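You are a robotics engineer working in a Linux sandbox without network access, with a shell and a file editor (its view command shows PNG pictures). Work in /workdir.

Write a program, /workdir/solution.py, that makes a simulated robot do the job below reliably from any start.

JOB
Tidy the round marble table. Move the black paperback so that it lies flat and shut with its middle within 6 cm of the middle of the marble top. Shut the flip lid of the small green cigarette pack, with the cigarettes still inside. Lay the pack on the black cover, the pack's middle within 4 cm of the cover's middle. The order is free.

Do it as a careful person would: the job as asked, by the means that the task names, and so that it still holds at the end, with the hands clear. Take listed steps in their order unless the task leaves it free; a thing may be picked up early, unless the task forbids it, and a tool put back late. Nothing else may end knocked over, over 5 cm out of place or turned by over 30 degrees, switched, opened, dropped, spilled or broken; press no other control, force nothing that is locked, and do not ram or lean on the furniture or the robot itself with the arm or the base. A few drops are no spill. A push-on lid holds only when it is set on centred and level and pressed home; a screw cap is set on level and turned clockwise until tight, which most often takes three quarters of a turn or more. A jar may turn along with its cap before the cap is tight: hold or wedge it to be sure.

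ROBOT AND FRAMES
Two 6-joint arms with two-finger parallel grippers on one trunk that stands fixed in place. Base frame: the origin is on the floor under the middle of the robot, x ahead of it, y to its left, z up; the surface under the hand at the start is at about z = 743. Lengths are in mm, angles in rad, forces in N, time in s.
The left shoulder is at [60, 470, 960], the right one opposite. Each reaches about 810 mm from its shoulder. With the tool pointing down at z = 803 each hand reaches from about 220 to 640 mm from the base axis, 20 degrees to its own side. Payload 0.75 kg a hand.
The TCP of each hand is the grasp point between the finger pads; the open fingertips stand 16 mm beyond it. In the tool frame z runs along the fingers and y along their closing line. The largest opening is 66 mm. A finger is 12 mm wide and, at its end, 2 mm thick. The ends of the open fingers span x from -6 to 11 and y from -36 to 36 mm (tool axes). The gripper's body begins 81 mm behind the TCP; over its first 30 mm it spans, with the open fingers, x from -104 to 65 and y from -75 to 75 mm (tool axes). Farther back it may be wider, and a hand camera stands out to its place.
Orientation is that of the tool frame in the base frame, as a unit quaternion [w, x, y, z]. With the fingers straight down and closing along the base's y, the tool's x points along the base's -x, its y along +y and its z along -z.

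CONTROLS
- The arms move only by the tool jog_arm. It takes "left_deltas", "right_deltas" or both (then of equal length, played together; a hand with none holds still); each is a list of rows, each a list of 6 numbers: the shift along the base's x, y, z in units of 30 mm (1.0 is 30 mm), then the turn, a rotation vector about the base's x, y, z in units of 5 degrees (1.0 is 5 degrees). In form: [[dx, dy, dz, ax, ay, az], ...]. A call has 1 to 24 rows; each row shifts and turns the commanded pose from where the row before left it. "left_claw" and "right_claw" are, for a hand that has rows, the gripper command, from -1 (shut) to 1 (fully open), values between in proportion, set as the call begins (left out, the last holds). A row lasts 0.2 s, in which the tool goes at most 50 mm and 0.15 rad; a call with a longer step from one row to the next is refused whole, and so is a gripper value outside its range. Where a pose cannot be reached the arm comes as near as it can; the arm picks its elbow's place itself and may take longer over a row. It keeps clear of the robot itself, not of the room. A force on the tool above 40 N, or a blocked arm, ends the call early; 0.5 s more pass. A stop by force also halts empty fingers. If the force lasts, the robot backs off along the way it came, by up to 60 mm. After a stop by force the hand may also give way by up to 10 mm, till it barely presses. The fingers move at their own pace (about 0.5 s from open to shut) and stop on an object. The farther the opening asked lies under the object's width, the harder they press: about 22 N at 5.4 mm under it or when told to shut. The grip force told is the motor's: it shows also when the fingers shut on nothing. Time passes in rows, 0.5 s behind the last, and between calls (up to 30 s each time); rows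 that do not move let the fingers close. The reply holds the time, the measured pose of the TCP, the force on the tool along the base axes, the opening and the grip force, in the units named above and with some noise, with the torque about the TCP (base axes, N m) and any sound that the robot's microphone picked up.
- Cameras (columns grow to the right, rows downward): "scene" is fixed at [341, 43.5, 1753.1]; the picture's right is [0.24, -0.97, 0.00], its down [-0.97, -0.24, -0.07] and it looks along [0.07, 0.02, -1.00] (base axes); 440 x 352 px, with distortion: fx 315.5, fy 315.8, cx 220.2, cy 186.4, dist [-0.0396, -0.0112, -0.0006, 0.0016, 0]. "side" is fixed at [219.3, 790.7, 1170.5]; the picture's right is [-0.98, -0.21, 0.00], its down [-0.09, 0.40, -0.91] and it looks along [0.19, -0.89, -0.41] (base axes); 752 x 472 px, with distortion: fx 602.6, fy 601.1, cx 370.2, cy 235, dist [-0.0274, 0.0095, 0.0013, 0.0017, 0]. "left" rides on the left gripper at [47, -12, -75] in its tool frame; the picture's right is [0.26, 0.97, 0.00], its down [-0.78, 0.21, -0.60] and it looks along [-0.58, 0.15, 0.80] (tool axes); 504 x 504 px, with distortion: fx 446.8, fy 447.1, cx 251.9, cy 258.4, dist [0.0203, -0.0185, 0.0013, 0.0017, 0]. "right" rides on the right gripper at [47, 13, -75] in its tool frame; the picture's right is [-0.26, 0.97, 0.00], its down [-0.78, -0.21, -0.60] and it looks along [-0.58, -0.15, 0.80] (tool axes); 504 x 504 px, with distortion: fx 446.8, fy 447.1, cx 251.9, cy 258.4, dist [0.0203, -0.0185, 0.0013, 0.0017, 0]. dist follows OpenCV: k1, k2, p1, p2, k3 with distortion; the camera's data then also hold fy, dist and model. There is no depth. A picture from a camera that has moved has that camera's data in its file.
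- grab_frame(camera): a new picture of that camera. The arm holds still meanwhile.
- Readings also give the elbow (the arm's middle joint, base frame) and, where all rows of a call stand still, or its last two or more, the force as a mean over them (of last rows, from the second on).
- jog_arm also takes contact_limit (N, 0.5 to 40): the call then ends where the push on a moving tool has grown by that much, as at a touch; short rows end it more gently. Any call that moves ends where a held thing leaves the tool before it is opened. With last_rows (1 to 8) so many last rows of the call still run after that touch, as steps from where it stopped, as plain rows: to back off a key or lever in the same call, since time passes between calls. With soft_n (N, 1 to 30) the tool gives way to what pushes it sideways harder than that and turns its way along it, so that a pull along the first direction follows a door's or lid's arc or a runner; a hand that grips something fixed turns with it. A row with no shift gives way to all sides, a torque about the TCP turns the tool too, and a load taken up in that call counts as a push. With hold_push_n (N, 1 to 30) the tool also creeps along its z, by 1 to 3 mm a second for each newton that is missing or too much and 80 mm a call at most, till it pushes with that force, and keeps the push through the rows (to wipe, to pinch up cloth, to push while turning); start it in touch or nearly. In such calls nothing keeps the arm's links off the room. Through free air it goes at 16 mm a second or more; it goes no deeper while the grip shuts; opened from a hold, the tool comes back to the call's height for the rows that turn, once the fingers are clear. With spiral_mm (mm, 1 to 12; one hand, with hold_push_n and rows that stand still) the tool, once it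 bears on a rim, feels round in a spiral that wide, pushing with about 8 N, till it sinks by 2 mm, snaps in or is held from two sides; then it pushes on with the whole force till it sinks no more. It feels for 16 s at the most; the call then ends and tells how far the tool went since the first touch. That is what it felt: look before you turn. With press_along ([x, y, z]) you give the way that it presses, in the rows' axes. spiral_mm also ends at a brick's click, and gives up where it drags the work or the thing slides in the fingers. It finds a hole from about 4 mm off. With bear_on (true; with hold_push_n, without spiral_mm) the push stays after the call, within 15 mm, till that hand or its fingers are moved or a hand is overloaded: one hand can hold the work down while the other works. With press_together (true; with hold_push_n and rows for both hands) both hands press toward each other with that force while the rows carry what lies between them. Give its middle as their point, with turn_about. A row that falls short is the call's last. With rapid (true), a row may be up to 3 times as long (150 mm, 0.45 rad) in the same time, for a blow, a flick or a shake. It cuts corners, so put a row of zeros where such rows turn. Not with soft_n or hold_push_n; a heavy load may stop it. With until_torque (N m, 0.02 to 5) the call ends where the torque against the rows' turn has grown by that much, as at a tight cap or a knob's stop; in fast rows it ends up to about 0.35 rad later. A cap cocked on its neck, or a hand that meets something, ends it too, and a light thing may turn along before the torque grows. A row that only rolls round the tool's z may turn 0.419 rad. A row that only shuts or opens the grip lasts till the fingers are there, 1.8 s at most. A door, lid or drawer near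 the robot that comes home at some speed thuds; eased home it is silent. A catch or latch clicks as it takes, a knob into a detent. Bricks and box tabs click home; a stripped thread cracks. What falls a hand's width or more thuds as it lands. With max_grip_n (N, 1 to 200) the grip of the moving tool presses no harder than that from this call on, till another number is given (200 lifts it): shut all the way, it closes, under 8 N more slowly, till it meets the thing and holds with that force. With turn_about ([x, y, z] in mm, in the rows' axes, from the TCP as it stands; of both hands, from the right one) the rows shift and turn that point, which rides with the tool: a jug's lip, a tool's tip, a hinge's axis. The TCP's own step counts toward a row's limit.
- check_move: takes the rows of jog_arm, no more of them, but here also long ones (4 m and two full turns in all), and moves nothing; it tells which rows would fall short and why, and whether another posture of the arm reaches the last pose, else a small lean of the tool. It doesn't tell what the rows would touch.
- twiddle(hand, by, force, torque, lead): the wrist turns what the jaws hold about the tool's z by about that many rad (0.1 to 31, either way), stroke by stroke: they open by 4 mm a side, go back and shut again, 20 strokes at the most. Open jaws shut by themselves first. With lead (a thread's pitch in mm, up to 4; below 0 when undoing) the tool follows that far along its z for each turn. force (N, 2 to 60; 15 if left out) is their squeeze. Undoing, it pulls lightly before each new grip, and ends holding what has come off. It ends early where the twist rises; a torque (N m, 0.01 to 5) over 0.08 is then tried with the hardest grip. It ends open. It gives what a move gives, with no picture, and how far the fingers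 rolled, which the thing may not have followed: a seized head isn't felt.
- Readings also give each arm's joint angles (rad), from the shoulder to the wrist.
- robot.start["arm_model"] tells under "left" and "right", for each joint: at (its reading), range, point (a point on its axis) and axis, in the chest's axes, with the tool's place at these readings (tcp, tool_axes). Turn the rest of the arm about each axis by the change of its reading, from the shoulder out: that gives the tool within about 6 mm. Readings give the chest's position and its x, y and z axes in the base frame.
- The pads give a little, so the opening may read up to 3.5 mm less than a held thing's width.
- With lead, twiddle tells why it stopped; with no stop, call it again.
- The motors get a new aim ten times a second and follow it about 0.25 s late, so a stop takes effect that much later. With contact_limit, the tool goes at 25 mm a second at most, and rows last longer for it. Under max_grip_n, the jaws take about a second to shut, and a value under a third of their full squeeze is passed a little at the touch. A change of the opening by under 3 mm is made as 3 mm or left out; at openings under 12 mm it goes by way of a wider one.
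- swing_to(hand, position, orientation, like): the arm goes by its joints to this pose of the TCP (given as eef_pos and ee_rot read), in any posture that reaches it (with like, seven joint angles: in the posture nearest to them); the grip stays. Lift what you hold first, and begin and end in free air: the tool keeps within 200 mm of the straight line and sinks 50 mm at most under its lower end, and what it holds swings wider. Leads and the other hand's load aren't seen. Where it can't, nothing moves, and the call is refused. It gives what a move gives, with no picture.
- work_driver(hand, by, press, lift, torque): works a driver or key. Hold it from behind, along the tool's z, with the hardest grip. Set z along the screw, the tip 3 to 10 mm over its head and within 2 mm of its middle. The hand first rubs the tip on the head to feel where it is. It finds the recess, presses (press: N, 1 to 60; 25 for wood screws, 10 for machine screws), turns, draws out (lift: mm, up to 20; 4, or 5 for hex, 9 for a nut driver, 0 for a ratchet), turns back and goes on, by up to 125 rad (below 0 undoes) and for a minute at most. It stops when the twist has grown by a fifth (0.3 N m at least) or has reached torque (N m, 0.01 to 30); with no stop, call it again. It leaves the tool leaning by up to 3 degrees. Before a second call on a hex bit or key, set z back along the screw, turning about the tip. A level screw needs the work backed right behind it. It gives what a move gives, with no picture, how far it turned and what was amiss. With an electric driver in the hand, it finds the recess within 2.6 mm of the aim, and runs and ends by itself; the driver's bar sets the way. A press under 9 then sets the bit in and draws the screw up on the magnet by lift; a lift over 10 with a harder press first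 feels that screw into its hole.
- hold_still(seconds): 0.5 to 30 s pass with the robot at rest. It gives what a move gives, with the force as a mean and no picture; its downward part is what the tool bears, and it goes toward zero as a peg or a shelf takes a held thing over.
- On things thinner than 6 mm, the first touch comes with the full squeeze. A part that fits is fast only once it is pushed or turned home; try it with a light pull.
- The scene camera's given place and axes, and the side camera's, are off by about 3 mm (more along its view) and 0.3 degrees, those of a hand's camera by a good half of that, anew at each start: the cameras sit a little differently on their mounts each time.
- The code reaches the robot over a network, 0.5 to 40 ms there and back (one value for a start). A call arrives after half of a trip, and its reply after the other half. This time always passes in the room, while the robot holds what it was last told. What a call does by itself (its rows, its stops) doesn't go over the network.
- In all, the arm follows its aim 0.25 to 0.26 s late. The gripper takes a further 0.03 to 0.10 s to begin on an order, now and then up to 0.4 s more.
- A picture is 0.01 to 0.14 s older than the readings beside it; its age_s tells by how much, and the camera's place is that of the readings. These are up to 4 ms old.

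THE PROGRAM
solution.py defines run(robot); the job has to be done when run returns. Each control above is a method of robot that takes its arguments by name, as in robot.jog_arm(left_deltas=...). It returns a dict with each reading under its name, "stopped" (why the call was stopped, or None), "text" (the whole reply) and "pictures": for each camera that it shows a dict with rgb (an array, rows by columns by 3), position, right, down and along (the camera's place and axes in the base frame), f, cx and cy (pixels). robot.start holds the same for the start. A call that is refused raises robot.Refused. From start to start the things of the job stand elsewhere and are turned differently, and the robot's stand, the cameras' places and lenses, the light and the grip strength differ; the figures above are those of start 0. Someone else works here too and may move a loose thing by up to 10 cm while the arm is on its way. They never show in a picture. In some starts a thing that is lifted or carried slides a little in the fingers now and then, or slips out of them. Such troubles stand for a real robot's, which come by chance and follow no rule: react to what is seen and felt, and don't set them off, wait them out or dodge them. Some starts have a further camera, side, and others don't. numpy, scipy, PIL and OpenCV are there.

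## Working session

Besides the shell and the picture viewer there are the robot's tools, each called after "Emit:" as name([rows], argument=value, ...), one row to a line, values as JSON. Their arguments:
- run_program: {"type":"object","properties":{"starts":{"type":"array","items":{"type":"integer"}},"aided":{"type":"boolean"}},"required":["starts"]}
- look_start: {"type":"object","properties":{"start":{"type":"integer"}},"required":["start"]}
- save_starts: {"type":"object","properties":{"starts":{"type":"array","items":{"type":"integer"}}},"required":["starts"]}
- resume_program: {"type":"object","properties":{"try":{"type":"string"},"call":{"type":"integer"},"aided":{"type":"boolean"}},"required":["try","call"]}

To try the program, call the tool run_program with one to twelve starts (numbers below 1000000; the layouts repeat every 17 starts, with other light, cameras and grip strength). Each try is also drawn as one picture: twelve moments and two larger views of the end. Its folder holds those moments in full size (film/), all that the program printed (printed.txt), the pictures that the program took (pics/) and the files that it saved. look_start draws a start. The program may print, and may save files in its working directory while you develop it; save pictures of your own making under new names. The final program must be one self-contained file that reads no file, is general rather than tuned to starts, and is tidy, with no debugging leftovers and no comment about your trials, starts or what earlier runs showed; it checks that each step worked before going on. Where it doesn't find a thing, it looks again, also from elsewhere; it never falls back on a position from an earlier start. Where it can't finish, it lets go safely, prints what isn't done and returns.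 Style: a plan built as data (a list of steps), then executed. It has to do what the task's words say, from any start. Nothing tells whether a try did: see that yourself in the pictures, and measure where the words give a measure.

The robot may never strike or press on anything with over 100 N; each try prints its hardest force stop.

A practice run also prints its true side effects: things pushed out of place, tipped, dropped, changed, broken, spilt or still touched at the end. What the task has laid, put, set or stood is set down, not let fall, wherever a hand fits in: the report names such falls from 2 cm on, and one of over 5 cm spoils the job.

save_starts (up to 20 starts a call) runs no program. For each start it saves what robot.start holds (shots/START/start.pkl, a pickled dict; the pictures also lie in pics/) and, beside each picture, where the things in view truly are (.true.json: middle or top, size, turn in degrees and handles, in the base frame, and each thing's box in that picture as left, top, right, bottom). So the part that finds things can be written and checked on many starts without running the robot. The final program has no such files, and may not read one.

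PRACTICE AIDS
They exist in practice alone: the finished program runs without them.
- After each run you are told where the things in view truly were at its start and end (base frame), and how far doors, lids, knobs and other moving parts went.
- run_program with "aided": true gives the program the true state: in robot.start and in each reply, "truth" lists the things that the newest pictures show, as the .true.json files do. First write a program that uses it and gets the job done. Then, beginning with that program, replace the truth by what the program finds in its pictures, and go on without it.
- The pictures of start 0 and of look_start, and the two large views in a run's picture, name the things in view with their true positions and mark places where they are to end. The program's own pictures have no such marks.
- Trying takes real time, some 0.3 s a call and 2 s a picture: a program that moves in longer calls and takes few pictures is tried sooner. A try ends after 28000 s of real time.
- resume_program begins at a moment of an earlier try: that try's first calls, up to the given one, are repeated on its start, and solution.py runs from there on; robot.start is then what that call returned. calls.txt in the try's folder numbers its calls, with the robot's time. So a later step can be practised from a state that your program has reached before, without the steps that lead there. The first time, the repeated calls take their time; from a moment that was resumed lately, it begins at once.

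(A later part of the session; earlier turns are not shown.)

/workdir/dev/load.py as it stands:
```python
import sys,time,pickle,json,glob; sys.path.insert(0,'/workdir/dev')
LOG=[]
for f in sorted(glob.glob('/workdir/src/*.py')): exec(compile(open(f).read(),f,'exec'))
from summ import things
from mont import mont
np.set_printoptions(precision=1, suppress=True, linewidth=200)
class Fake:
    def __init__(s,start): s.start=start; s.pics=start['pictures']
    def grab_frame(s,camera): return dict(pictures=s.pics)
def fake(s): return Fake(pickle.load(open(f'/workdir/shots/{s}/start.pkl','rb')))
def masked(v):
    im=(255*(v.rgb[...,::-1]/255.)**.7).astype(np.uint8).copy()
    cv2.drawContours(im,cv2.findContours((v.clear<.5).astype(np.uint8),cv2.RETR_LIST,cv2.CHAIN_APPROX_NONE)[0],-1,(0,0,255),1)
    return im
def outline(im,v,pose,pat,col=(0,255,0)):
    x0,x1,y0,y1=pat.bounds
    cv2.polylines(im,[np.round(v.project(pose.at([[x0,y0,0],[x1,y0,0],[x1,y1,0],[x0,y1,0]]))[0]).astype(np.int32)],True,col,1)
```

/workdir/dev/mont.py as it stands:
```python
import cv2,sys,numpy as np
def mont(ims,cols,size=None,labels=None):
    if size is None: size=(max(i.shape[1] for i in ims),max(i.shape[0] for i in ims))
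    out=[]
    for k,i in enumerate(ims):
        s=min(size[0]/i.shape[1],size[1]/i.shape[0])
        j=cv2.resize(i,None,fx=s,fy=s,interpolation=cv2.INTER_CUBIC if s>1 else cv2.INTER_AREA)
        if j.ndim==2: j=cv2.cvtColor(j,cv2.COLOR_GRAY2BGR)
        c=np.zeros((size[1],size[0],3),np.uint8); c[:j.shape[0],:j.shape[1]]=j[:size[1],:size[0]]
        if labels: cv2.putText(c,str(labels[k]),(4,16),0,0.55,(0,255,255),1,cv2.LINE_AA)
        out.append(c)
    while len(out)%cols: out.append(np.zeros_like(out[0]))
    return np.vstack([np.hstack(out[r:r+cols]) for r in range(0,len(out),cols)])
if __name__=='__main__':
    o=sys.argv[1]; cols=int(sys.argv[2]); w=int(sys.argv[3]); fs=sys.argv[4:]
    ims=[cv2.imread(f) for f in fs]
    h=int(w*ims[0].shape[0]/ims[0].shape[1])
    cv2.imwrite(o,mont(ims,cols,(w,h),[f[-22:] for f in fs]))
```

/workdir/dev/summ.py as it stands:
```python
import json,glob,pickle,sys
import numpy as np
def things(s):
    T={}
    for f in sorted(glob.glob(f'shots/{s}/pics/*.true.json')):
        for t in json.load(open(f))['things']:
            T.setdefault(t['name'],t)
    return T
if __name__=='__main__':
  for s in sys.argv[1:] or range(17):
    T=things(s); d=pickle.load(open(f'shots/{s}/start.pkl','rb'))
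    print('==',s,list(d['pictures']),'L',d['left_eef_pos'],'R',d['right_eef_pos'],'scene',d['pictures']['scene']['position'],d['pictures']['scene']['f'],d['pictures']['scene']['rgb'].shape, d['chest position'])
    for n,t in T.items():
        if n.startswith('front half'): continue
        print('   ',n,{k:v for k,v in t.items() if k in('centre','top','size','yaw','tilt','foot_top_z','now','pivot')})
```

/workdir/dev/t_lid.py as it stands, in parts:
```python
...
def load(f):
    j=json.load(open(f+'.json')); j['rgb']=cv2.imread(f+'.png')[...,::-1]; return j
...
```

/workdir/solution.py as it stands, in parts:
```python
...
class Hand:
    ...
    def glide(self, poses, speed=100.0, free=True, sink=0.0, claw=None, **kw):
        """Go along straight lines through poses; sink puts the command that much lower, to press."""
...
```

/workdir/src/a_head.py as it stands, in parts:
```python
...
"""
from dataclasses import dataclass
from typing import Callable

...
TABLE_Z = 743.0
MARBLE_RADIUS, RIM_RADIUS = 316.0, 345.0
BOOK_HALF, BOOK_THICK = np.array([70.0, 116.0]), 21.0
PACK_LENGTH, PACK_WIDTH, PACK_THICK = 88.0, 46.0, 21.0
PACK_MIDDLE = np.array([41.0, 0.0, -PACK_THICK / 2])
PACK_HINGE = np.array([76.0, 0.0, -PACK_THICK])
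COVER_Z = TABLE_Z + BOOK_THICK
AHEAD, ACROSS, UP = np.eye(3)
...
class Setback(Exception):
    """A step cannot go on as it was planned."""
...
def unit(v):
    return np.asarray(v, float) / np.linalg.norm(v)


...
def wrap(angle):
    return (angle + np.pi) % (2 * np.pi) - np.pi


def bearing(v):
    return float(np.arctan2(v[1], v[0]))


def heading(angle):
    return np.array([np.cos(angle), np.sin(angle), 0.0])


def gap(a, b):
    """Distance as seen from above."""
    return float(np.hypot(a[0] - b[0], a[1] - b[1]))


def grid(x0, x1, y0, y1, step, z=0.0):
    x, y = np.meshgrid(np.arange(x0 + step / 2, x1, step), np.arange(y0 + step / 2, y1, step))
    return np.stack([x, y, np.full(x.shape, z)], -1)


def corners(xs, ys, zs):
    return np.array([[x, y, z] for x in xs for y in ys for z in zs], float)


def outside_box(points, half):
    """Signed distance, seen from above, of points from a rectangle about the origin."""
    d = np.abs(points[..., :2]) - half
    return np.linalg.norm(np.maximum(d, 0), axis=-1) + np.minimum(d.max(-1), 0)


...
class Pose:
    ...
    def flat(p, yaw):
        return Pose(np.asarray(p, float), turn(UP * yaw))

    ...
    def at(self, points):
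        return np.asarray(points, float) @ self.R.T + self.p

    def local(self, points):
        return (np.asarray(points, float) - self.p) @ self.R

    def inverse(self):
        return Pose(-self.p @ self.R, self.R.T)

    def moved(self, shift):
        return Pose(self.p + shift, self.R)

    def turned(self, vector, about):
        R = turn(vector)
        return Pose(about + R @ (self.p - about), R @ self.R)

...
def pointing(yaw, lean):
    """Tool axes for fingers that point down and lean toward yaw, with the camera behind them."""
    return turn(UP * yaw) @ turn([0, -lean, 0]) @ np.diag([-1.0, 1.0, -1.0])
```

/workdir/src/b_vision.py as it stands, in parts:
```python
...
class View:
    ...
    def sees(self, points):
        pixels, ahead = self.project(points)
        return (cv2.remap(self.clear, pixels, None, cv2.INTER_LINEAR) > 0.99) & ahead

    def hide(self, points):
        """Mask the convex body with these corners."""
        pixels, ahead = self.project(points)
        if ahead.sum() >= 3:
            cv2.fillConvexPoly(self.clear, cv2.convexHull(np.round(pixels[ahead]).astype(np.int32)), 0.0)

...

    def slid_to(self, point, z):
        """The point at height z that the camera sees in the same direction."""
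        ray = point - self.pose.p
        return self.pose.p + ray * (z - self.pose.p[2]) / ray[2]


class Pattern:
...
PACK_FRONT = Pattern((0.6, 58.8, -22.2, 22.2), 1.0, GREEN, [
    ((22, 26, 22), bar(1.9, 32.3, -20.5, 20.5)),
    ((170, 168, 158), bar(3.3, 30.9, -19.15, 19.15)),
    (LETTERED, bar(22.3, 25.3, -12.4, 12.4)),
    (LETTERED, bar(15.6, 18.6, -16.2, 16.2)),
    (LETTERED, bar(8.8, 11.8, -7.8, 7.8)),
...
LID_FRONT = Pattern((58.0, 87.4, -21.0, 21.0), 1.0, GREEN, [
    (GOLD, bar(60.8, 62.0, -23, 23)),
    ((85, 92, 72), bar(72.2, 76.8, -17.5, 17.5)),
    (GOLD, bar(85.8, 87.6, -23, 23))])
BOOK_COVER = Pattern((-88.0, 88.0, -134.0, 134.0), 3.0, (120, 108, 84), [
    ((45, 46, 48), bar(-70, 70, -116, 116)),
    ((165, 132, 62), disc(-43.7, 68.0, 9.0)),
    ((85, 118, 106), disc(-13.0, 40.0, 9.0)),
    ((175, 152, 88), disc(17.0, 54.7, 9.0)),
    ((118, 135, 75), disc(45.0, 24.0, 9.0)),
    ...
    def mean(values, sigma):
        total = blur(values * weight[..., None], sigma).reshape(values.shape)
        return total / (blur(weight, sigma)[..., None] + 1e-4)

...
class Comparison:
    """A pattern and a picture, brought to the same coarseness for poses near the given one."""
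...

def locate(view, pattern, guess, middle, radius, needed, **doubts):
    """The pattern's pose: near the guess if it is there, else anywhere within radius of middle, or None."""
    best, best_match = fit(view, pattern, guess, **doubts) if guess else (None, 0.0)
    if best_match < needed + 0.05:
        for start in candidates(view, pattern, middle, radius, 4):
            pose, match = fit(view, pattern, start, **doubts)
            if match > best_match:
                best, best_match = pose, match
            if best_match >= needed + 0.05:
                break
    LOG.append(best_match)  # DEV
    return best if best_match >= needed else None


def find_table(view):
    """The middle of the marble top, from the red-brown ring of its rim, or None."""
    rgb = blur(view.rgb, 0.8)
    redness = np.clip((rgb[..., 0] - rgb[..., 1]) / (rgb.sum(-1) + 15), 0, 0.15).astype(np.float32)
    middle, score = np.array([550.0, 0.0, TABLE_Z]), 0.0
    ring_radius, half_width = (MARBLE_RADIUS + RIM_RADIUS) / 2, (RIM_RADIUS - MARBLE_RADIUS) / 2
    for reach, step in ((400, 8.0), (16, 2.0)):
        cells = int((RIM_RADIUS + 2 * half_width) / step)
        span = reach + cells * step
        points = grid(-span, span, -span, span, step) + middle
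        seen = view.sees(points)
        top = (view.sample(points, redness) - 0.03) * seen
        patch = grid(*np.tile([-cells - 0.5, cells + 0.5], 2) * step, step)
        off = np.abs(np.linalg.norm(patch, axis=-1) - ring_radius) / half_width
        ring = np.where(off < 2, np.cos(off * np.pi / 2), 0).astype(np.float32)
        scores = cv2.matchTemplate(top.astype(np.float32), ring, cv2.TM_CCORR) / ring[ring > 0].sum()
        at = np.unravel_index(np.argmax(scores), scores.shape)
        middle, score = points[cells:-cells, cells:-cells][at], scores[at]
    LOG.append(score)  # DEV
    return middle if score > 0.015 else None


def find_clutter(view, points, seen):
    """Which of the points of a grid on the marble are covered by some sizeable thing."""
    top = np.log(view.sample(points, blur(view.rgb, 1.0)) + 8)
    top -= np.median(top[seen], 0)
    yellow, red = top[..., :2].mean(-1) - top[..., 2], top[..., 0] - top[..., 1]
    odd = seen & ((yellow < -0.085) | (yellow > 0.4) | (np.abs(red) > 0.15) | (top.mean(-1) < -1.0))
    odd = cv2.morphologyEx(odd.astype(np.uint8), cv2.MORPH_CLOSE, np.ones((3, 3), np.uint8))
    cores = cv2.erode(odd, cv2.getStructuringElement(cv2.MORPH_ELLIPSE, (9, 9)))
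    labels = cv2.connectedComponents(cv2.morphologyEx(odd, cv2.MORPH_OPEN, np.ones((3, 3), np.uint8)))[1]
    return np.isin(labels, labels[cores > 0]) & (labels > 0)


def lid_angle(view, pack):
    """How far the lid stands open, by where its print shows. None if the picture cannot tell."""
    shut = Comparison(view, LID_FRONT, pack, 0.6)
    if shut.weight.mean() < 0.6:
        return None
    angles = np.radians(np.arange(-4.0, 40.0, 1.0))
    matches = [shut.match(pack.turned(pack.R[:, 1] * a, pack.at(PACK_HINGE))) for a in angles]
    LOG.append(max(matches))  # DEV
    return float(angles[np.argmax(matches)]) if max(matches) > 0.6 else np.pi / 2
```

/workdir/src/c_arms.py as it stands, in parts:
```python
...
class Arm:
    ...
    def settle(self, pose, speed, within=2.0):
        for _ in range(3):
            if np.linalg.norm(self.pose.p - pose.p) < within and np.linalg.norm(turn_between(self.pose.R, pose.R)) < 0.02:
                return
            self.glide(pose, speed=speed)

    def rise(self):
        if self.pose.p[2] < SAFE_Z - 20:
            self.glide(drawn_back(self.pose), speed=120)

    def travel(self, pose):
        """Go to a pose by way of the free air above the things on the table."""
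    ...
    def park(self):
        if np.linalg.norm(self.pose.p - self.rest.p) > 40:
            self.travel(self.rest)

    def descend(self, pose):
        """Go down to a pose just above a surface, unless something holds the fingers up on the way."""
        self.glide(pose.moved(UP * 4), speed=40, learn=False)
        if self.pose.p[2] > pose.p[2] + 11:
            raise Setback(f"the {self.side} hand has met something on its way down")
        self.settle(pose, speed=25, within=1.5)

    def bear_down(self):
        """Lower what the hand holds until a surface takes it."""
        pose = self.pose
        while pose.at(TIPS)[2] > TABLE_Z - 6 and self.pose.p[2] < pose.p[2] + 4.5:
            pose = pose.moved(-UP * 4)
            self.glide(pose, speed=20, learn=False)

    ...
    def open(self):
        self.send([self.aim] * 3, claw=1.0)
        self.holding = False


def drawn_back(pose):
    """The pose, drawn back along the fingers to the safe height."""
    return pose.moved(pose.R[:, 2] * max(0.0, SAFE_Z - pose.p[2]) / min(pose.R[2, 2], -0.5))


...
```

View /workdir/view/a.png

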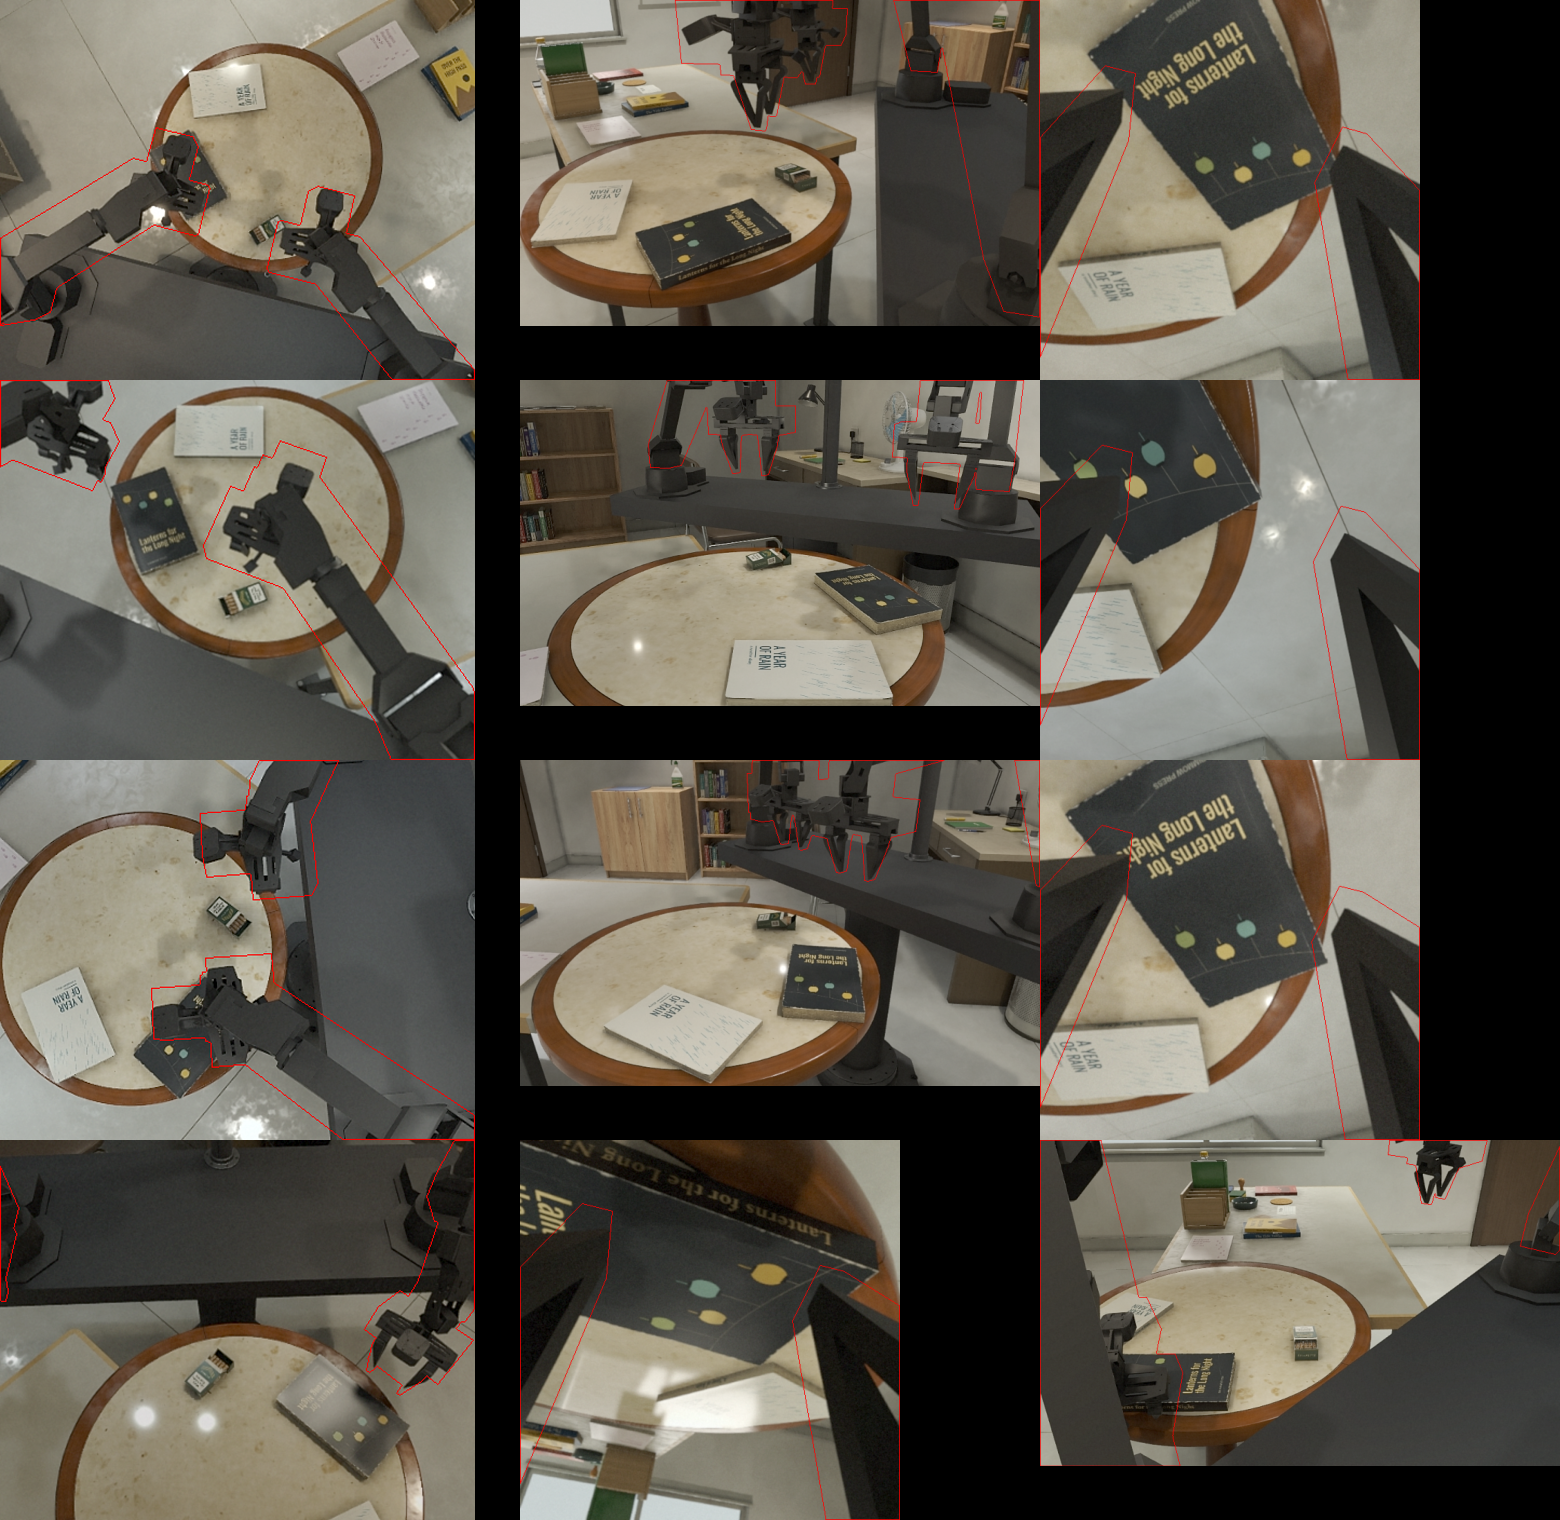

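```bash
cd /workdir && cat > src/d_moves.py <<'E'
# ---------------------------------------------------------------- ways to push, grip and look

STANDOFF = 22.0
PUSH_HEIGHT = 11.0
PUSH_LEANS = np.radians([20, 26, 14, 31, 8, 36, 2])
OPEN_TILT = np.radians(9)
PACK_CORNERS = corners((0, PACK_LENGTH + 14), (-PACK_WIDTH / 2, PACK_WIDTH / 2), (0, -PACK_THICK))


class Push:
    """A straight push of the book by shift, with both open fingertips on the edge behind it."""

    def __init__(self, arm, book, shift, backhand):
        axis = int(np.argmax(np.abs(shift @ book.R)))
        self.arm, self.shift = arm, shift
        self.normal = book.R[:, axis] * np.sign(shift @ book.R[:, axis])
        self.yaw = bearing(self.normal) + np.pi * backhand
        self.touch = book.p - self.normal * (BOOK_HALF[axis] + 8) - UP * (BOOK_THICK - PUSH_HEIGHT)
        self.start = self.tool(self.touch - self.normal * STANDOFF)
        self.ease = arm.ease(self.start, drawn_back(self.start), self.tool(self.touch + shift))
        self.merit = min(self.ease, 0.3) - 0.1 * backhand

    def tool(self, tips):
        """The handiest pose with the fingertips at this place."""
        poses = [Pose(tips - R @ TIPS, R) for R in (pointing(self.yaw, lean) for lean in PUSH_LEANS)]
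        return max(poses, key=lambda pose: min(self.arm.ease(pose), 0.3))


def best_push(arms, book, shift):
    pushes = [Push(arm, book, shift, backhand) for arm in arms for backhand in (False, True)]
    return max((push for push in pushes if push.ease > LEAST_EASE), key=lambda push: push.merit, default=None)


def routes(goal):
    """Ways to bring the book's middle near goal by one or two pushes: their cost and legs, in the book's frame."""
    for end in np.round(goal / 8) * 8 + grid(-44, 44, -44, 44, 8)[..., :2].reshape(-1, 2):
        miss, (short, long) = gap(end, goal), np.sort(np.abs(end))
        if miss < 36 and long > 0:
            cost = miss + 0.03 * (short + long)
            if short <= 0.18 * long:
                yield cost + 0.3 * short, [end]
            if short > 0:
                yield cost + 8, [end * [1, 0], end * [0, 1]]
                yield cost + 8, [end * [0, 1], end * [1, 0]]


def crowding(points, margin, legs):
    """How deep the book, or the hand behind it, cuts into a margin about points in the book's frame."""
    points, depth = points[:, :2], 0.0
    room = np.minimum(margin, outside_box(points, BOOK_HALF))
    for leg in legs:
        normal = np.sign(leg) * (np.abs(leg) == np.abs(leg).max())
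        swept = outside_box(points - leg / 2, BOOK_HALF + np.abs(leg) / 2)
        hand = outside_box(points + normal * (BOOK_HALF + STANDOFF + 8), np.where(normal, 18, 40))
        depth = max(depth, np.max(room - swept, initial=0), np.max(24 - 3 * hand, initial=0))
        points = points - leg
    return depth


def side_grip(yaw, lean):
    """The tool's pose in the pack's frame, with a fingertip halfway down each of the pack's sides."""
    R = pointing(yaw, lean)
    return Pose(np.array([40.0, 0.0, -0.55 * PACK_THICK - (R @ TIPS)[2]]), R)


GRIPS = [side_grip(yaw, lean) for lean in np.radians([26, 31, 20, 36, 12, 4]) for yaw in (np.pi, 0.0)]


def above(grasp, height):
    return grasp.moved(unit(UP - grasp.R[:, 2]) * height)


def lying_pack(middle, yaw, surface_z):
    """The pose of the pack lying level on a surface."""
    pose = Pose.flat([middle[0], middle[1], surface_z + PACK_THICK / 2], yaw)
    return pose.moved(-pose.R @ PACK_MIDDLE)


def pitched(pack, angle):
    """The pack turned about the edge that its foot rests on; the lid's end goes down."""
    return pack.turned(pack.R[:, 1] * angle, pack.at(-UP * PACK_THICK))


def rolling(pack):
    """Poses by which the open pack is drawn back and laid level, so that the lid rolls shut under it."""
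    course = [(1, 6, 1), (4, 12, 1), (7, 17, 1), (9, 20, 2), (10, 21, 4)]
    return [pitched(pack, np.radians(pitch)).moved(-heading(pack.yaw) * back - UP * down)
            for pitch, back, down in course]


def vantages(arms, point, distance):
    """Arms and poses whose hand camera looks at the point, from different sides."""
    for aside in np.radians([0, 45, -45]):
        for arm in arms:
            axes = (pointing(arm.outward(point) + aside, lean) for lean in np.radians([0, 10, 20, 30]))
            poses = (Pose(point - R @ SIGHT * distance, R) for R in axes)
            pose = next((pose for pose in poses if arm.ease(pose, drawn_back(pose)) > 2 * LEAST_EASE), None)
            if pose:
                yield arm, pose


def has_moved(before, now):
    return gap(before.p, now.p) > 28 or abs(wrap(now.yaw - before.yaw)) > np.radians(18)
E
cat > src/e_scene.py <<'E'
# ---------------------------------------------------------------- what is known of the table

class Scene:
    """Where the things were last seen. What has not been found is None."""

    def __init__(self, rig):
        self.rig = rig
        self.table = self.book = self.pack = None
        self.clutter = np.zeros((0, 3))
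        self.lid_shut = False

    @property
    def pack_middle(self):
        return self.pack.at(PACK_MIDDLE)

    def over_book(self, point):
        return self.book is not None and outside_box(self.book.local(point), BOOK_HALF) < 0

    def spot_pack(self, view, middle, radius):
        doubts = (3.0, 0.1) if view.fixed else (15.0, 0.2)
        height = (COVER_Z if self.over_book(middle) else TABLE_Z) + PACK_THICK + 3
        pose = locate(view, PACK_FRONT, self.pack, np.r_[middle[:2], height], radius, 0.8, *doubts, 0.6)
        self.pack = pose or self.pack
        return pose is not None

    def spot_book(self, view, middle, radius):
        if self.pack:
            view.hide(self.pack.at(PACK_CORNERS))
        doubts = (0.3, 0.003) if view.fixed else (15.0, 0.1)
        pose = locate(view, BOOK_COVER, self.book, np.r_[middle[:2], COVER_Z], radius, 0.48, *doubts, 0.4)
        if pose:
            self.book = Pose.flat(view.slid_to(pose.p, COVER_Z) if view.fixed else np.r_[pose.p[:2], COVER_Z], pose.yaw)
        return pose is not None

    def track_book(self, *more_cameras):
        cameras = self.rig.fixed_cameras + list(more_cameras)
        return any(self.spot_book(self.rig.view(camera), self.book.p, 130) for camera in cameras)

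    def map_clutter(self, view):
        points = grid(-MARBLE_RADIUS, MARBLE_RADIUS, -MARBLE_RADIUS, MARBLE_RADIUS, 5.0) + self.table
        seen = view.sees(points) & (np.linalg.norm(points - self.table, axis=-1) < MARBLE_RADIUS - 10)
        seen &= outside_box(self.book.local(view.slid_to(points, COVER_Z)), BOOK_HALF) > 10
        self.clutter = points[find_clutter(view, points, seen)]

    def outlooks(self, missing):
        """Views, with the area worth searching in each: the fixed cameras', then the hands' from place to place."""
        for camera in self.rig.fixed_cameras:
            view = self.rig.view(camera)
            if self.table is None:
                self.table = find_table(view)
            if self.table is not None:
                yield view, self.table, RIM_RADIUS
        middle = np.array([550.0, 0.0, TABLE_Z]) if self.table is None else self.table
        places = [middle] + [middle + heading(angle) * 190 for angle in np.radians([180, 120, -120, 60, -60])]
        for place in [pose.p for pose in missing() if pose] + places:
            arms = sorted(self.rig.arms, key=lambda arm: gap(arm.shoulder, place))
            for arm, pose in islice(vantages(arms, np.r_[place[:2], COVER_Z], 230), 1):
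                arm.travel(pose)
                view = self.rig.view(arm.side)
                arm.park()
                yield view, place, 200

    def survey(self):
        """With both arms out of the way, find the things afresh."""
        for arm in self.rig.arms:
            arm.park()
        pack_view = book_view = None
        for view, middle, radius in self.outlooks(lambda: [not pack_view and self.pack, not book_view and self.book]):
            if not pack_view and self.spot_pack(view, middle, radius):
                pack_view = view
            if not book_view and self.spot_book(view, middle, radius):
                book_view = view
            if pack_view and book_view:
                break
        if not book_view:
            self.book = None
        elif book_view.fixed:
            self.map_clutter(book_view)
        self.pack = self.resting_pack(pack_view) if pack_view else None

    def resting_pack(self, view):
        """The pack as seen from afar, set on the surface that lies under it."""
        middle = self.pack.at(PACK_MIDDLE * AHEAD)
        surface = COVER_Z if self.over_book(middle) else TABLE_Z
        if view.fixed:
            middle = view.slid_to(middle, surface + PACK_THICK + (0 if self.lid_shut else 6))
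        return pitched(lying_pack(middle, self.pack.yaw, surface), 0.0 if self.lid_shut else -OPEN_TILT)
E
cat > src/f_job.py <<'E'
# ---------------------------------------------------------------- the job

GRIP_FORCE = 12.0
CARRY_Z = COVER_Z + 15 + PACK_THICK
BOOK_NEAR_ENOUGH, PACK_NEAR_ENOUGH = 42.0, 26.0


class Job:
    """The checks and actions that the plan is made of."""

    def __init__(self, robot):
        self.rig = Rig(robot)
        self.scene = Scene(self.rig)
        self.arm = self.grip = self.target = None
        self.failed_grips = []

    def book_is_centred(self):
        scene = self.scene
        return scene.book is not None and scene.table is not None and gap(scene.book.p, scene.table) < BOOK_NEAR_ENOUGH

    def lid_is_shut(self):
        return self.scene.pack is not None and self.scene.lid_shut

    def pack_is_on_cover(self):
        scene = self.scene
        return bool(scene.pack and scene.book) and gap(scene.pack_middle, scene.book.p) < PACK_NEAR_ENOUGH

    def book_can_be_pushed(self):
        return self.scene.book is not None and self.scene.table is not None and self.next_push() is not None

    def pack_is_found(self):
        return self.scene.pack is not None

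    def pack_can_be_laid(self):
        return self.scene.book is not None and self.lid_is_shut()

    def next_push(self):
        """The first push of the best route that the arms can make. None if the pack is in the way of all."""
        scene, book = self.scene, self.scene.book
        clutter, pack = book.local(scene.clutter), np.zeros((0, 3))
        if scene.pack and not scene.over_book(scene.pack_middle):
            pack = book.local(scene.pack.at(grid(-2, PACK_LENGTH + 16, -27, 27, 9.0).reshape(-1, 3)))
        ranked = sorted(((cost + 1.5 * crowding(clutter, 18, legs) + 1.5 * crowding(pack, 35, legs), legs)
                         for cost, legs in routes(book.local(scene.table)[:2]) if crowding(pack, 15, legs) < 5),
                        key=lambda route: route[0])
        for cost, legs in ranked:
            shifts = [book.R[:, :2] @ leg for leg in legs]
            pushes = [best_push(self.rig.arms, book.moved(sum(shifts[:i])), shift) for i, shift in enumerate(shifts)]
            if all(pushes):
                note("route", round(cost), legs, [(p.arm.side, round(p.ease, 2), round(p.merit, 2)) for p in pushes])  # DEV
                return pushes[0]
        return None

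    def push_book(self):
        scene, push = self.scene, self.next_push()
        arm, planned = push.arm, scene.book
        arm.travel(above(push.start, 55))
        scene.track_book(arm.side)
        if has_moved(planned, scene.book):
            raise Setback("the book has been moved")
        arm.descend(push.start)
        tips, goal = push.touch, planned.p + push.shift
        for _ in range(int(np.linalg.norm(push.shift) / 60) + 3):
            rest = goal - scene.book.p
            ahead = rest @ push.normal
            if ahead < 5:
                break
            aside = rest - push.normal * ahead
            aside *= min(1.0, 0.25 * ahead / (np.linalg.norm(aside) + 1e-9))
            stroke = (push.normal * ahead + aside) * min(1.0, 60 / ahead)
            tips = tips + stroke
            arm.glide(push.tool(tips), speed=45)
            scene.book = expected = scene.book.moved(stroke)
            if scene.pack and scene.over_book(scene.pack_middle + stroke):
                scene.pack = scene.pack.moved(stroke)
            scene.track_book()
            note("stroke", stroke, "tips", arm.pose.at(TIPS) - tips, "book", scene.book.p, np.degrees(scene.book.yaw))  # DEV
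            if has_moved(expected, scene.book) or has_moved(expected, Pose(scene.book.p, planned.R)):
                raise Setback("the book does not follow the fingers")
        arm.glide(arm.pose.moved(-push.normal * 14), speed=50)

    def choose_grip(self, targets):
        """Choose the hand, the grip and the pack's next pose. targets(arm, grip) gives costs and poses."""
        options = []
        for arm in self.rig.arms:
            for rank, grip in enumerate(GRIPS):
                grasp = self.scene.pack @ grip
                ease = arm.ease(grasp, drawn_back(above(grasp, 75)))
                for cost, target in targets(arm, grip) if ease > LEAST_EASE else ():
                    least = min(ease, arm.ease(target @ grip, above(target @ grip, 20)))
                    if least > LEAST_EASE:
                        cost += 0.5 * rank + 150 * max(0.0, 0.27 - least) + 8 * self.failed_grips.count(grip)
                        options.append((cost, arm, grip, target))
        if not options:
            raise Setback("no hand can reach the pack and take it where it has to go")
        _, self.arm, self.grip, self.target = min(options, key=lambda option: option[0])
        note("grip", self.arm.side, GRIPS.index(self.grip), "cost", round(_), "target", self.target.at(PACK_MIDDLE))  # DEV

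    def choose_grip_for_lid(self):
        self.choose_grip(lambda arm, grip: [(0.0, rolling(self.scene.pack)[-1])])

    def choose_grip_for_carrying(self):
        self.choose_grip(lambda arm, grip: self.places_on_cover(arm, grip) + self.places_to_regrip())

    def places_on_cover(self, arm, grip):
        book = self.scene.book
        outward = arm.outward(book.p)
        yaw = outward - bearing(-grip.R[:, 0])
        return [(short, lying_pack(book.p - heading(outward) * short, yaw, COVER_Z)) for short in (0, 7, 14)]

    def places_to_regrip(self):
        """Free places on the marble where the pack lies handy for the arm that is nearest to the book."""
        scene, places = self.scene, []
        arm = min(self.rig.arms, key=lambda arm: gap(arm.shoulder, scene.book.p))
        for point in (grid(-280, 280, -280, 280, 56.0) + scene.table).reshape(-1, 3):
            room = min(outside_box(scene.book.local(point), BOOK_HALF), RIM_RADIUS - gap(point, scene.table),
                       np.linalg.norm(scene.clutter - point, axis=1).min(initial=np.inf))
            if room > 70 and 420 < gap(point, arm.shoulder) < 620:
                places += [(100 + 0.1 * gap(point, scene.pack_middle), lying_pack(point, arm.outward(point) + flip, TABLE_Z))
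                           for flip in (0, np.pi)]
        return places

    def take_pack(self):
        scene, arm, planned = self.scene, self.arm, self.scene.pack
        self.failed_grips.append(self.grip)
        arm.travel(above(planned @ self.grip, 75))
        seen = scene.spot_pack(self.rig.view(arm.side), scene.pack_middle, 60)
        if seen and not has_moved(planned, scene.pack):
            arm.settle(above(scene.pack @ self.grip, 42), speed=70)
            seen = scene.spot_pack(self.rig.view(arm.side), scene.pack_middle, 60)
        if not seen or has_moved(planned, scene.pack):
            raise Setback("the hand's camera does not show the pack where it lay")
        arm.descend(scene.pack @ self.grip)
        arm.grip(GRIP_FORCE)
        note("gripped", arm.width, "off", (scene.pack @ self.grip).local(arm.pose.p))  # DEV
        self.check_hold()
        self.failed_grips.pop()
        self.grip = scene.pack.inverse() @ arm.pose

    def check_hold(self):
        if abs(self.arm.width - PACK_WIDTH + 1) > 5:
            raise Setback("the pack is not between the fingers")

    def move_pack(self, *poses, **options):
        self.arm.glide(*(pose @ self.grip for pose in poses), **options)
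        self.scene.pack = self.arm.pose @ self.grip.inverse()
        self.check_hold()

    def roll_lid_shut(self):
        self.move_pack(*rolling(self.scene.pack), speed=15, learn=False)

    def carry_pack(self):
        scene, target = self.scene, self.target
        self.move_pack(scene.pack.moved(UP * max(CARRY_Z - scene.pack.at(PACK_MIDDLE * AHEAD)[2], 8)), speed=45)
        for _ in range(3):
            self.move_pack(target.moved(UP * (CARRY_Z - target.p[2])), speed=70)
            planned = scene.book
            if not scene.over_book(target.at(PACK_MIDDLE)) or not scene.track_book() or not has_moved(planned, scene.book):
                break
            target = self.places_on_cover(self.arm, self.grip)[1][1]
        self.move_pack(target.moved(UP * 4), speed=30)
        self.arm.bear_down()
        note("down", self.arm.pose.p - (target @ self.grip).p)  # DEV

    def let_go(self):
        self.arm.open()
        self.arm.rise()

    def inspect_lid(self):
        scene = self.scene
        for arm, pose in vantages([self.arm], scene.pack_middle, 125):
            arm.travel(pose)
            view = self.rig.view(arm.side)
            if scene.spot_pack(view, scene.pack_middle, 120):
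                scene.lid_shut = shows_shut_lid(view, scene.pack)
                if scene.lid_shut:
                    return
        raise Setback("the pack does not show with its lid shut")

    def make_safe(self):
        """Set down whatever a hand holds, and lift the hands clear."""
        for arm in self.rig.arms:
            if arm.holding:
                if arm.width > 10:
                    with suppress(Setback):
                        arm.bear_down()
                arm.open()
            arm.rise()


@dataclass(frozen=True)
class Step:
    goal: str
    is_done: Callable
    is_ready: Callable
    actions: tuple
    tries: int


PLAN = [
    Step("the black paperback lies in the middle of the marble top", Job.book_is_centred, Job.book_can_be_pushed,
         (Job.push_book,), 8),
    Step("the lid of the pack is shut", Job.lid_is_shut, Job.pack_is_found,
         (Job.choose_grip_for_lid, Job.take_pack, Job.roll_lid_shut, Job.let_go, Job.inspect_lid), 6),
    Step("the pack lies in the middle of the black cover", Job.pack_is_on_cover, Job.pack_can_be_laid,
         (Job.choose_grip_for_carrying, Job.take_pack, Job.carry_pack, Job.let_go, Job.inspect_lid), 8),
]


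def execute(plan, job, troubles):
    """Look, take the first step that is due and can be taken, and look again, until none is left."""
    taken = []
    for _ in range(sum(step.tries for step in plan) + 3):
        try:
            job.make_safe()
            job.scene.survey()
            note("survey", job.scene.table, job.scene.book and (job.scene.book.p, np.degrees(job.scene.book.yaw).round()), job.scene.pack and (job.scene.pack_middle, np.degrees(job.scene.pack.yaw).round()), "clutter", len(job.scene.clutter))  # DEV
            step = next((step for step in plan if taken.count(step) < step.tries
                         and not step.is_done(job) and step.is_ready(job)), None)
            if step is None:
                return
            taken.append(step)
            for action in step.actions:
                note(">", action.__name__)  # DEV
                action(job)
        except troubles as trouble:
            print(f"Setback: {trouble}")
    with suppress(*troubles):
        job.make_safe()


def run(robot):
    job = Job(robot)
    execute(PLAN, job, (Setback, robot.Refused))
    for step in PLAN:
        print(("Done: " if step.is_done(job) else "NOT done: ") + step.goal)
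E
python3 - <<'E'
s=open('/workdir/src/a_head.py').read()
s=s.replace("from dataclasses import dataclass\nfrom typing","from contextlib import suppress\nfrom dataclasses import dataclass\nfrom itertools import islice\nfrom typing")
open('/workdir/src/a_head.py','w').write(s)
s=open('/workdir/src/b_vision.py').read()
s=s.replace('''    def slid_to(self, point, z):
        """The point at height z that the camera sees in the same direction."""
        ray = point - self.pose.p
        return self.pose.p + ray * (z - self.pose.p[2]) / ray[2]
''','''    def slid_to(self, points, z):
        """The points at height z that the camera sees in the same directions."""
        rays = points - self.pose.p
        return self.pose.p + rays * (z - self.pose.p[2]) / rays[..., 2:]
''')
s=s.replace("needed, **doubts):","needed, *doubts):").replace("guess, **doubts)","guess, *doubts)").replace("start, **doubts)","start, *doubts)")
s=s.replace("    LOG.append(best_match)  # DEV","    note('  locate', 'pack' if pattern is PACK_FRONT else 'book', round(best_match, 2), best and (best.p, np.degrees(Rotation.from_matrix(best.R).as_euler('ZYX'))))  # DEV")
s=s.replace("    LOG.append(score)  # DEV","    note('  table', round(float(score), 3), middle)  # DEV")
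i=s.index("def lid_angle")
s=s[:i]+'''def shows_shut_lid(view, pack):
    """Whether the lid's print shows in line with the pack's front."""
    lid = Comparison(view, LID_FRONT, pack, 0.6)
    match = max(lid.match(pack.turned(pack.R[:, 1] * angle, pack.at(PACK_HINGE)))
                for angle in np.radians(np.arange(-5.0, 7.0)))
    note('  lid', round(match, 2), round(float(lid.weight.mean()), 2))  # DEV
    return lid.weight.mean() > 0.6 and match > 0.6
'''
s=s.replace("cv2.getStructuringElement(cv2.MORPH_ELLIPSE, (9, 9))","cv2.getStructuringElement(cv2.MORPH_ELLIPSE, (15, 15))")
open('/workdir/src/b_vision.py','w').write(s)
s=open('/workdir/dev/load.py').read()
s=s.replace("LOG=[]\n","LOG=[]\nQUIET=False\ndef note(*a):\n    LOG.append(a)\n    if not QUIET: print(*a)\n")
open('/workdir/dev/load.py','w').write(s)
E
cat > dev/wrap.py <<'E'


# ================= development wrapper
import pickle, time
np.set_printoptions(precision=1, suppress=True, linewidth=220)
STATE = dict(clock=0.0, truth={}, log=[], read=None, calls=0)
def note(*a):
    print(f"[{STATE['clock']:6.1f} #{STATE['calls']}]", *[round(float(x), 2) if isinstance(x, (float, np.floating)) else x for x in a])
class Spy:
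    def __init__(s, robot):
        s.r = robot; s.start = robot.start; s.Refused = robot.Refused; s.keep(robot.start); s.said = None
    def keep(s, rep):
        t = rep.get('truth', [])
        for x in t if isinstance(t, list) else t['things']: STATE['truth'][x['name']] = x
        if 'left_eef_pos' in rep:
            STATE['read'] = {k: v for k, v in rep.items() if k not in ('pictures', 'text', 'truth', 'arm_model')}; STATE['clock'] = rep['clock']
        return rep
    def tell(s):
        T = STATE['truth']
        if T:
            k, l, b = (T.get(n, {}) for n in ('cigarette pack', 'cigarette pack lid', 'black paperback book'))
            now = f"pack {k.get('centre')} y{k.get('yaw')} t{k.get('tilt')} lid {l.get('now')} book {b.get('centre')} y{b.get('yaw')} white {T.get('white paperback book', {}).get('centre')}"
            if now != s.said: note('        TRUTH', now); s.said = now
    def jog_arm(s, **kw):
        rep = s.keep(s.r.jog_arm(**kw)); STATE['calls'] += 1
        h = 'left' if 'left_deltas' in kw else 'right'
        F = np.linalg.norm(rep[h + '_force'])
        if F > 30 or rep['stopped'] or TRACE: note('      jog', h, len(kw[h + '_deltas']), np.array(rep[h + '_eef_pos']), 'F', round(F), 'w', rep[h + '_width'], rep['stopped'] or '')
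        extra = [l for l in rep['text'].split('\n') if any(w in l.lower() for w in ('sound', 'short', 'heard', 'reach'))]
        if extra: note('      TEXT', extra)
        s.tell(); return rep
    def grab_frame(s, camera):
        rep = s.keep(s.r.grab_frame(camera=camera)); STATE['calls'] += 1
        STATE['log'].append(dict(tag=str(STATE['calls']), cam=camera, pic=rep['pictures'][camera], truth=dict(STATE['truth']), read=STATE['read']))
        note('  view', camera); s.tell(); return rep
TRACE = False
plain_run = run
def prepare(robot): pass
def run(robot):
    spy = Spy(robot)
    try:
        prepare(spy); plain_run(spy)
    finally: pickle.dump(STATE['log'], open('log.pkl', 'wb'))
E
cat > build.py <<'E'
import glob,sys,re
dev=len(sys.argv)>1
text='\n\n'.join(open(f).read() for f in sorted(glob.glob('/workdir/src/*.py')))
if dev: text+=''.join(open('/workdir/dev/'+n+'.py').read() for n in sys.argv[1:])
else: text=''.join(l for l in text.splitlines(True) if not l.rstrip().endswith('# DEV'))
compile(text,'solution.py','exec'); open('/workdir/solution.py','w').write(text); print(len(text.splitlines()),'lines')
E
cat > dev/t_p.py <<'E'
exec(open('dev/load.py').read())
for s in map(int,sys.argv[1:]):
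    j=Job(fake(s)); sc=j.scene; t0=time.time()
    v=j.rig.view('scene'); sc.table=find_table(v); T=things(s)
    sc.book=Pose.flat(np.r_[T['black paperback book']['centre'][:2],COVER_Z],np.radians(-46))
    sc.pack=pitched(lying_pack(T['cigarette pack']['centre'],np.radians(135),TABLE_Z),-OPEN_TILT)
    sc.spot_pack(v,sc.table,345); sc.spot_book(v,sc.table,345); sc.map_clutter(v); print(s,len(sc.clutter),time.time()-t0)
    for k in range(3):
        if j.book_is_centred(): break
        p=j.next_push(); sc.book=sc.book.moved(p.shift); print('  lean',np.degrees(np.arccos(-p.start.R[2,2])).round(),np.degrees(np.arccos(-p.tool(p.touch+p.shift).R[2,2])).round(), time.time()-t0)
    j.choose_grip_for_lid(); sc.pack=j.target; j.choose_grip_for_carrying(); print(time.time()-t0,[(a.side,p.p) for a,p in vantages([j.arm],sc.book.p,125)])
E
python3 dev/t_p.py 1 2 7 13 16
```

```text
  table 0.061 [563.   7. 743.]
  locate pack 0.89 (array([381.4, -84.8, 764. ]), array([134.9,  -8.5,  -0. ]))
  locate book 0.7 (array([446.3, 212.2, 764. ]), array([-45.7,  -0. ,  -0. ]))
1 1161 0.653817892074585
route 30 [array([  0., -72.]), array([224.,  -0.])] [('left', 0.32, 0.3), ('left', 0.35, 0.3)]
  lean 14.0 20.0 0.8139128684997559
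route 20 [array([224.,   0.])] [('left', 0.35, 0.3)]
  lean 2.0 20.0 0.9738531112670898
grip left 0 cost 0 target [364.9 -68.2 748.6]
grip right 7 cost 13 target [551.2   1.6 774.5]
1.242084264755249 [('right', array([490.8, -56.4, 856.8])), ('right', array([549.2, -97. , 840.8])), ('right', array([452.6,   3.6, 840.8]))]
  table 0.083 [569.  79. 743.]
  locate pack 0.9 (array([384.3, -10.6, 763.5]), array([134.4,  -9.4,  -0.2]))
  locate book 0.86 (array([450. , 288.2, 764. ]), array([-46.5,   0. ,  -0. ]))
2 1167 0.5364546775817871
route 24 [array([  0., -64.]), array([232.,  -0.])] [('left', 0.34, 0.3), ('left', 0.32, 0.3)]
  lean 14.0 20.0 0.6944818496704102
route 14 [array([232.,   0.])] [('left', 0.32, 0.3)]
  lean 2.0 20.0 0.8730170726776123
grip left 4 cost 2 target [367.8   6.3 748.8]
grip left 0 cost 11 target [563.3  75.9 774.5]
1.0930144786834717 [('left', array([511.1, 116.8, 869.9])), ('left', array([480.2,  65.7, 856.8])), ('left', array([553.2, 159. , 856.8]))]
  table 0.11 [529.  45. 743.]
  locate pack 0.92 (array([346.8, -43.1, 762.7]), array([135.6, -10.6,  -0.3]))
  locate book 0.85 (array([411.5, 254. , 763.9]), array([-46.1,  -0. ,  -0.1]))
7 1173 0.5663862228393555
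route 21 [array([  0., -64.]), array([232.,  -0.])] [('left', 0.4, 0.3), ('left', 0.29, 0.29)]
  lean 20.0 20.0 0.738692045211792
route 11 [array([232.,   0.])] [('left', 0.29, 0.29)]
  lean 2.0 20.0 0.9123687744140625
grip left 0 cost 0 target [329.9 -26.4 749. ]
grip left 0 cost 0 target [526.3  42.4 774.5]
1.1832728385925293 [('left', array([477.3,  87.3, 869.9])), ('left', array([442.6,  38.8, 856.8])), ('left', array([522.6, 126.1, 856.8]))]
  table 0.035 [561.  13. 743.]
  locate pack 0.92 (array([379.8, -75.6, 764.1]), array([134.7,  -8.2,   0.2]))
  locate book 0.53 (array([449.6, 217.1, 764. ]), array([-42.4,   0.1,   0. ]))
13 0 3.1765377521514893
route 22 [array([  0., -72.]), array([216.,  -0.])] [('left', 0.34, 0.3), ('left', 0.36, 0.3)]
  lean 14.0 20.0 3.271956443786621
route 12 [array([216.,   0.])] [('left', 0.36, 0.3)]
  lean 2.0 20.0 3.345750331878662
grip left 0 cost 0 target [363.4 -59.1 748.6]
grip left 2 cost 15 target [560.4  18.2 774.5]
3.575051784515381 [('left', array([498.3,  74.3, 856.8])), ('left', array([462. ,  13.1, 840.8])), ('left', array([555.4, 116.6, 840.8]))]
  table 0.094 [607.  41. 743.]
  locate pack 0.88 (array([423.2, -47.2, 764.3]), array([134.9,  -7.8,  -0. ]))
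  locate book 0.82 (array([488.8, 250.7, 764. ]), array([-45.7,   0. ,   0. ]))
16 1187 0.4767279624938965
route 28 [array([  0., -72.]), array([232.,  -0.])] [('left', 0.3, 0.3), ('left', 0.34, 0.3)]
  lean 2.0 20.0 0.6468679904937744
route 18 [array([232.,   0.])] [('left', 0.34, 0.3)]
  lean 2.0 26.0 0.8105194568634033
grip left 0 cost 0 target [406.8 -30.7 748.5]
grip left 2 cost 32 target [593.8  38.7 774.5]
1.025611162185669 [('left', array([534. ,  86.9, 856.8])), ('left', array([501.2,  23.9, 840.8])), ('left', array([588.8, 132.4, 840.8]))]
```

```bash
cd /workdir && python3 build.py wrap
```

```text
1057 lines
```

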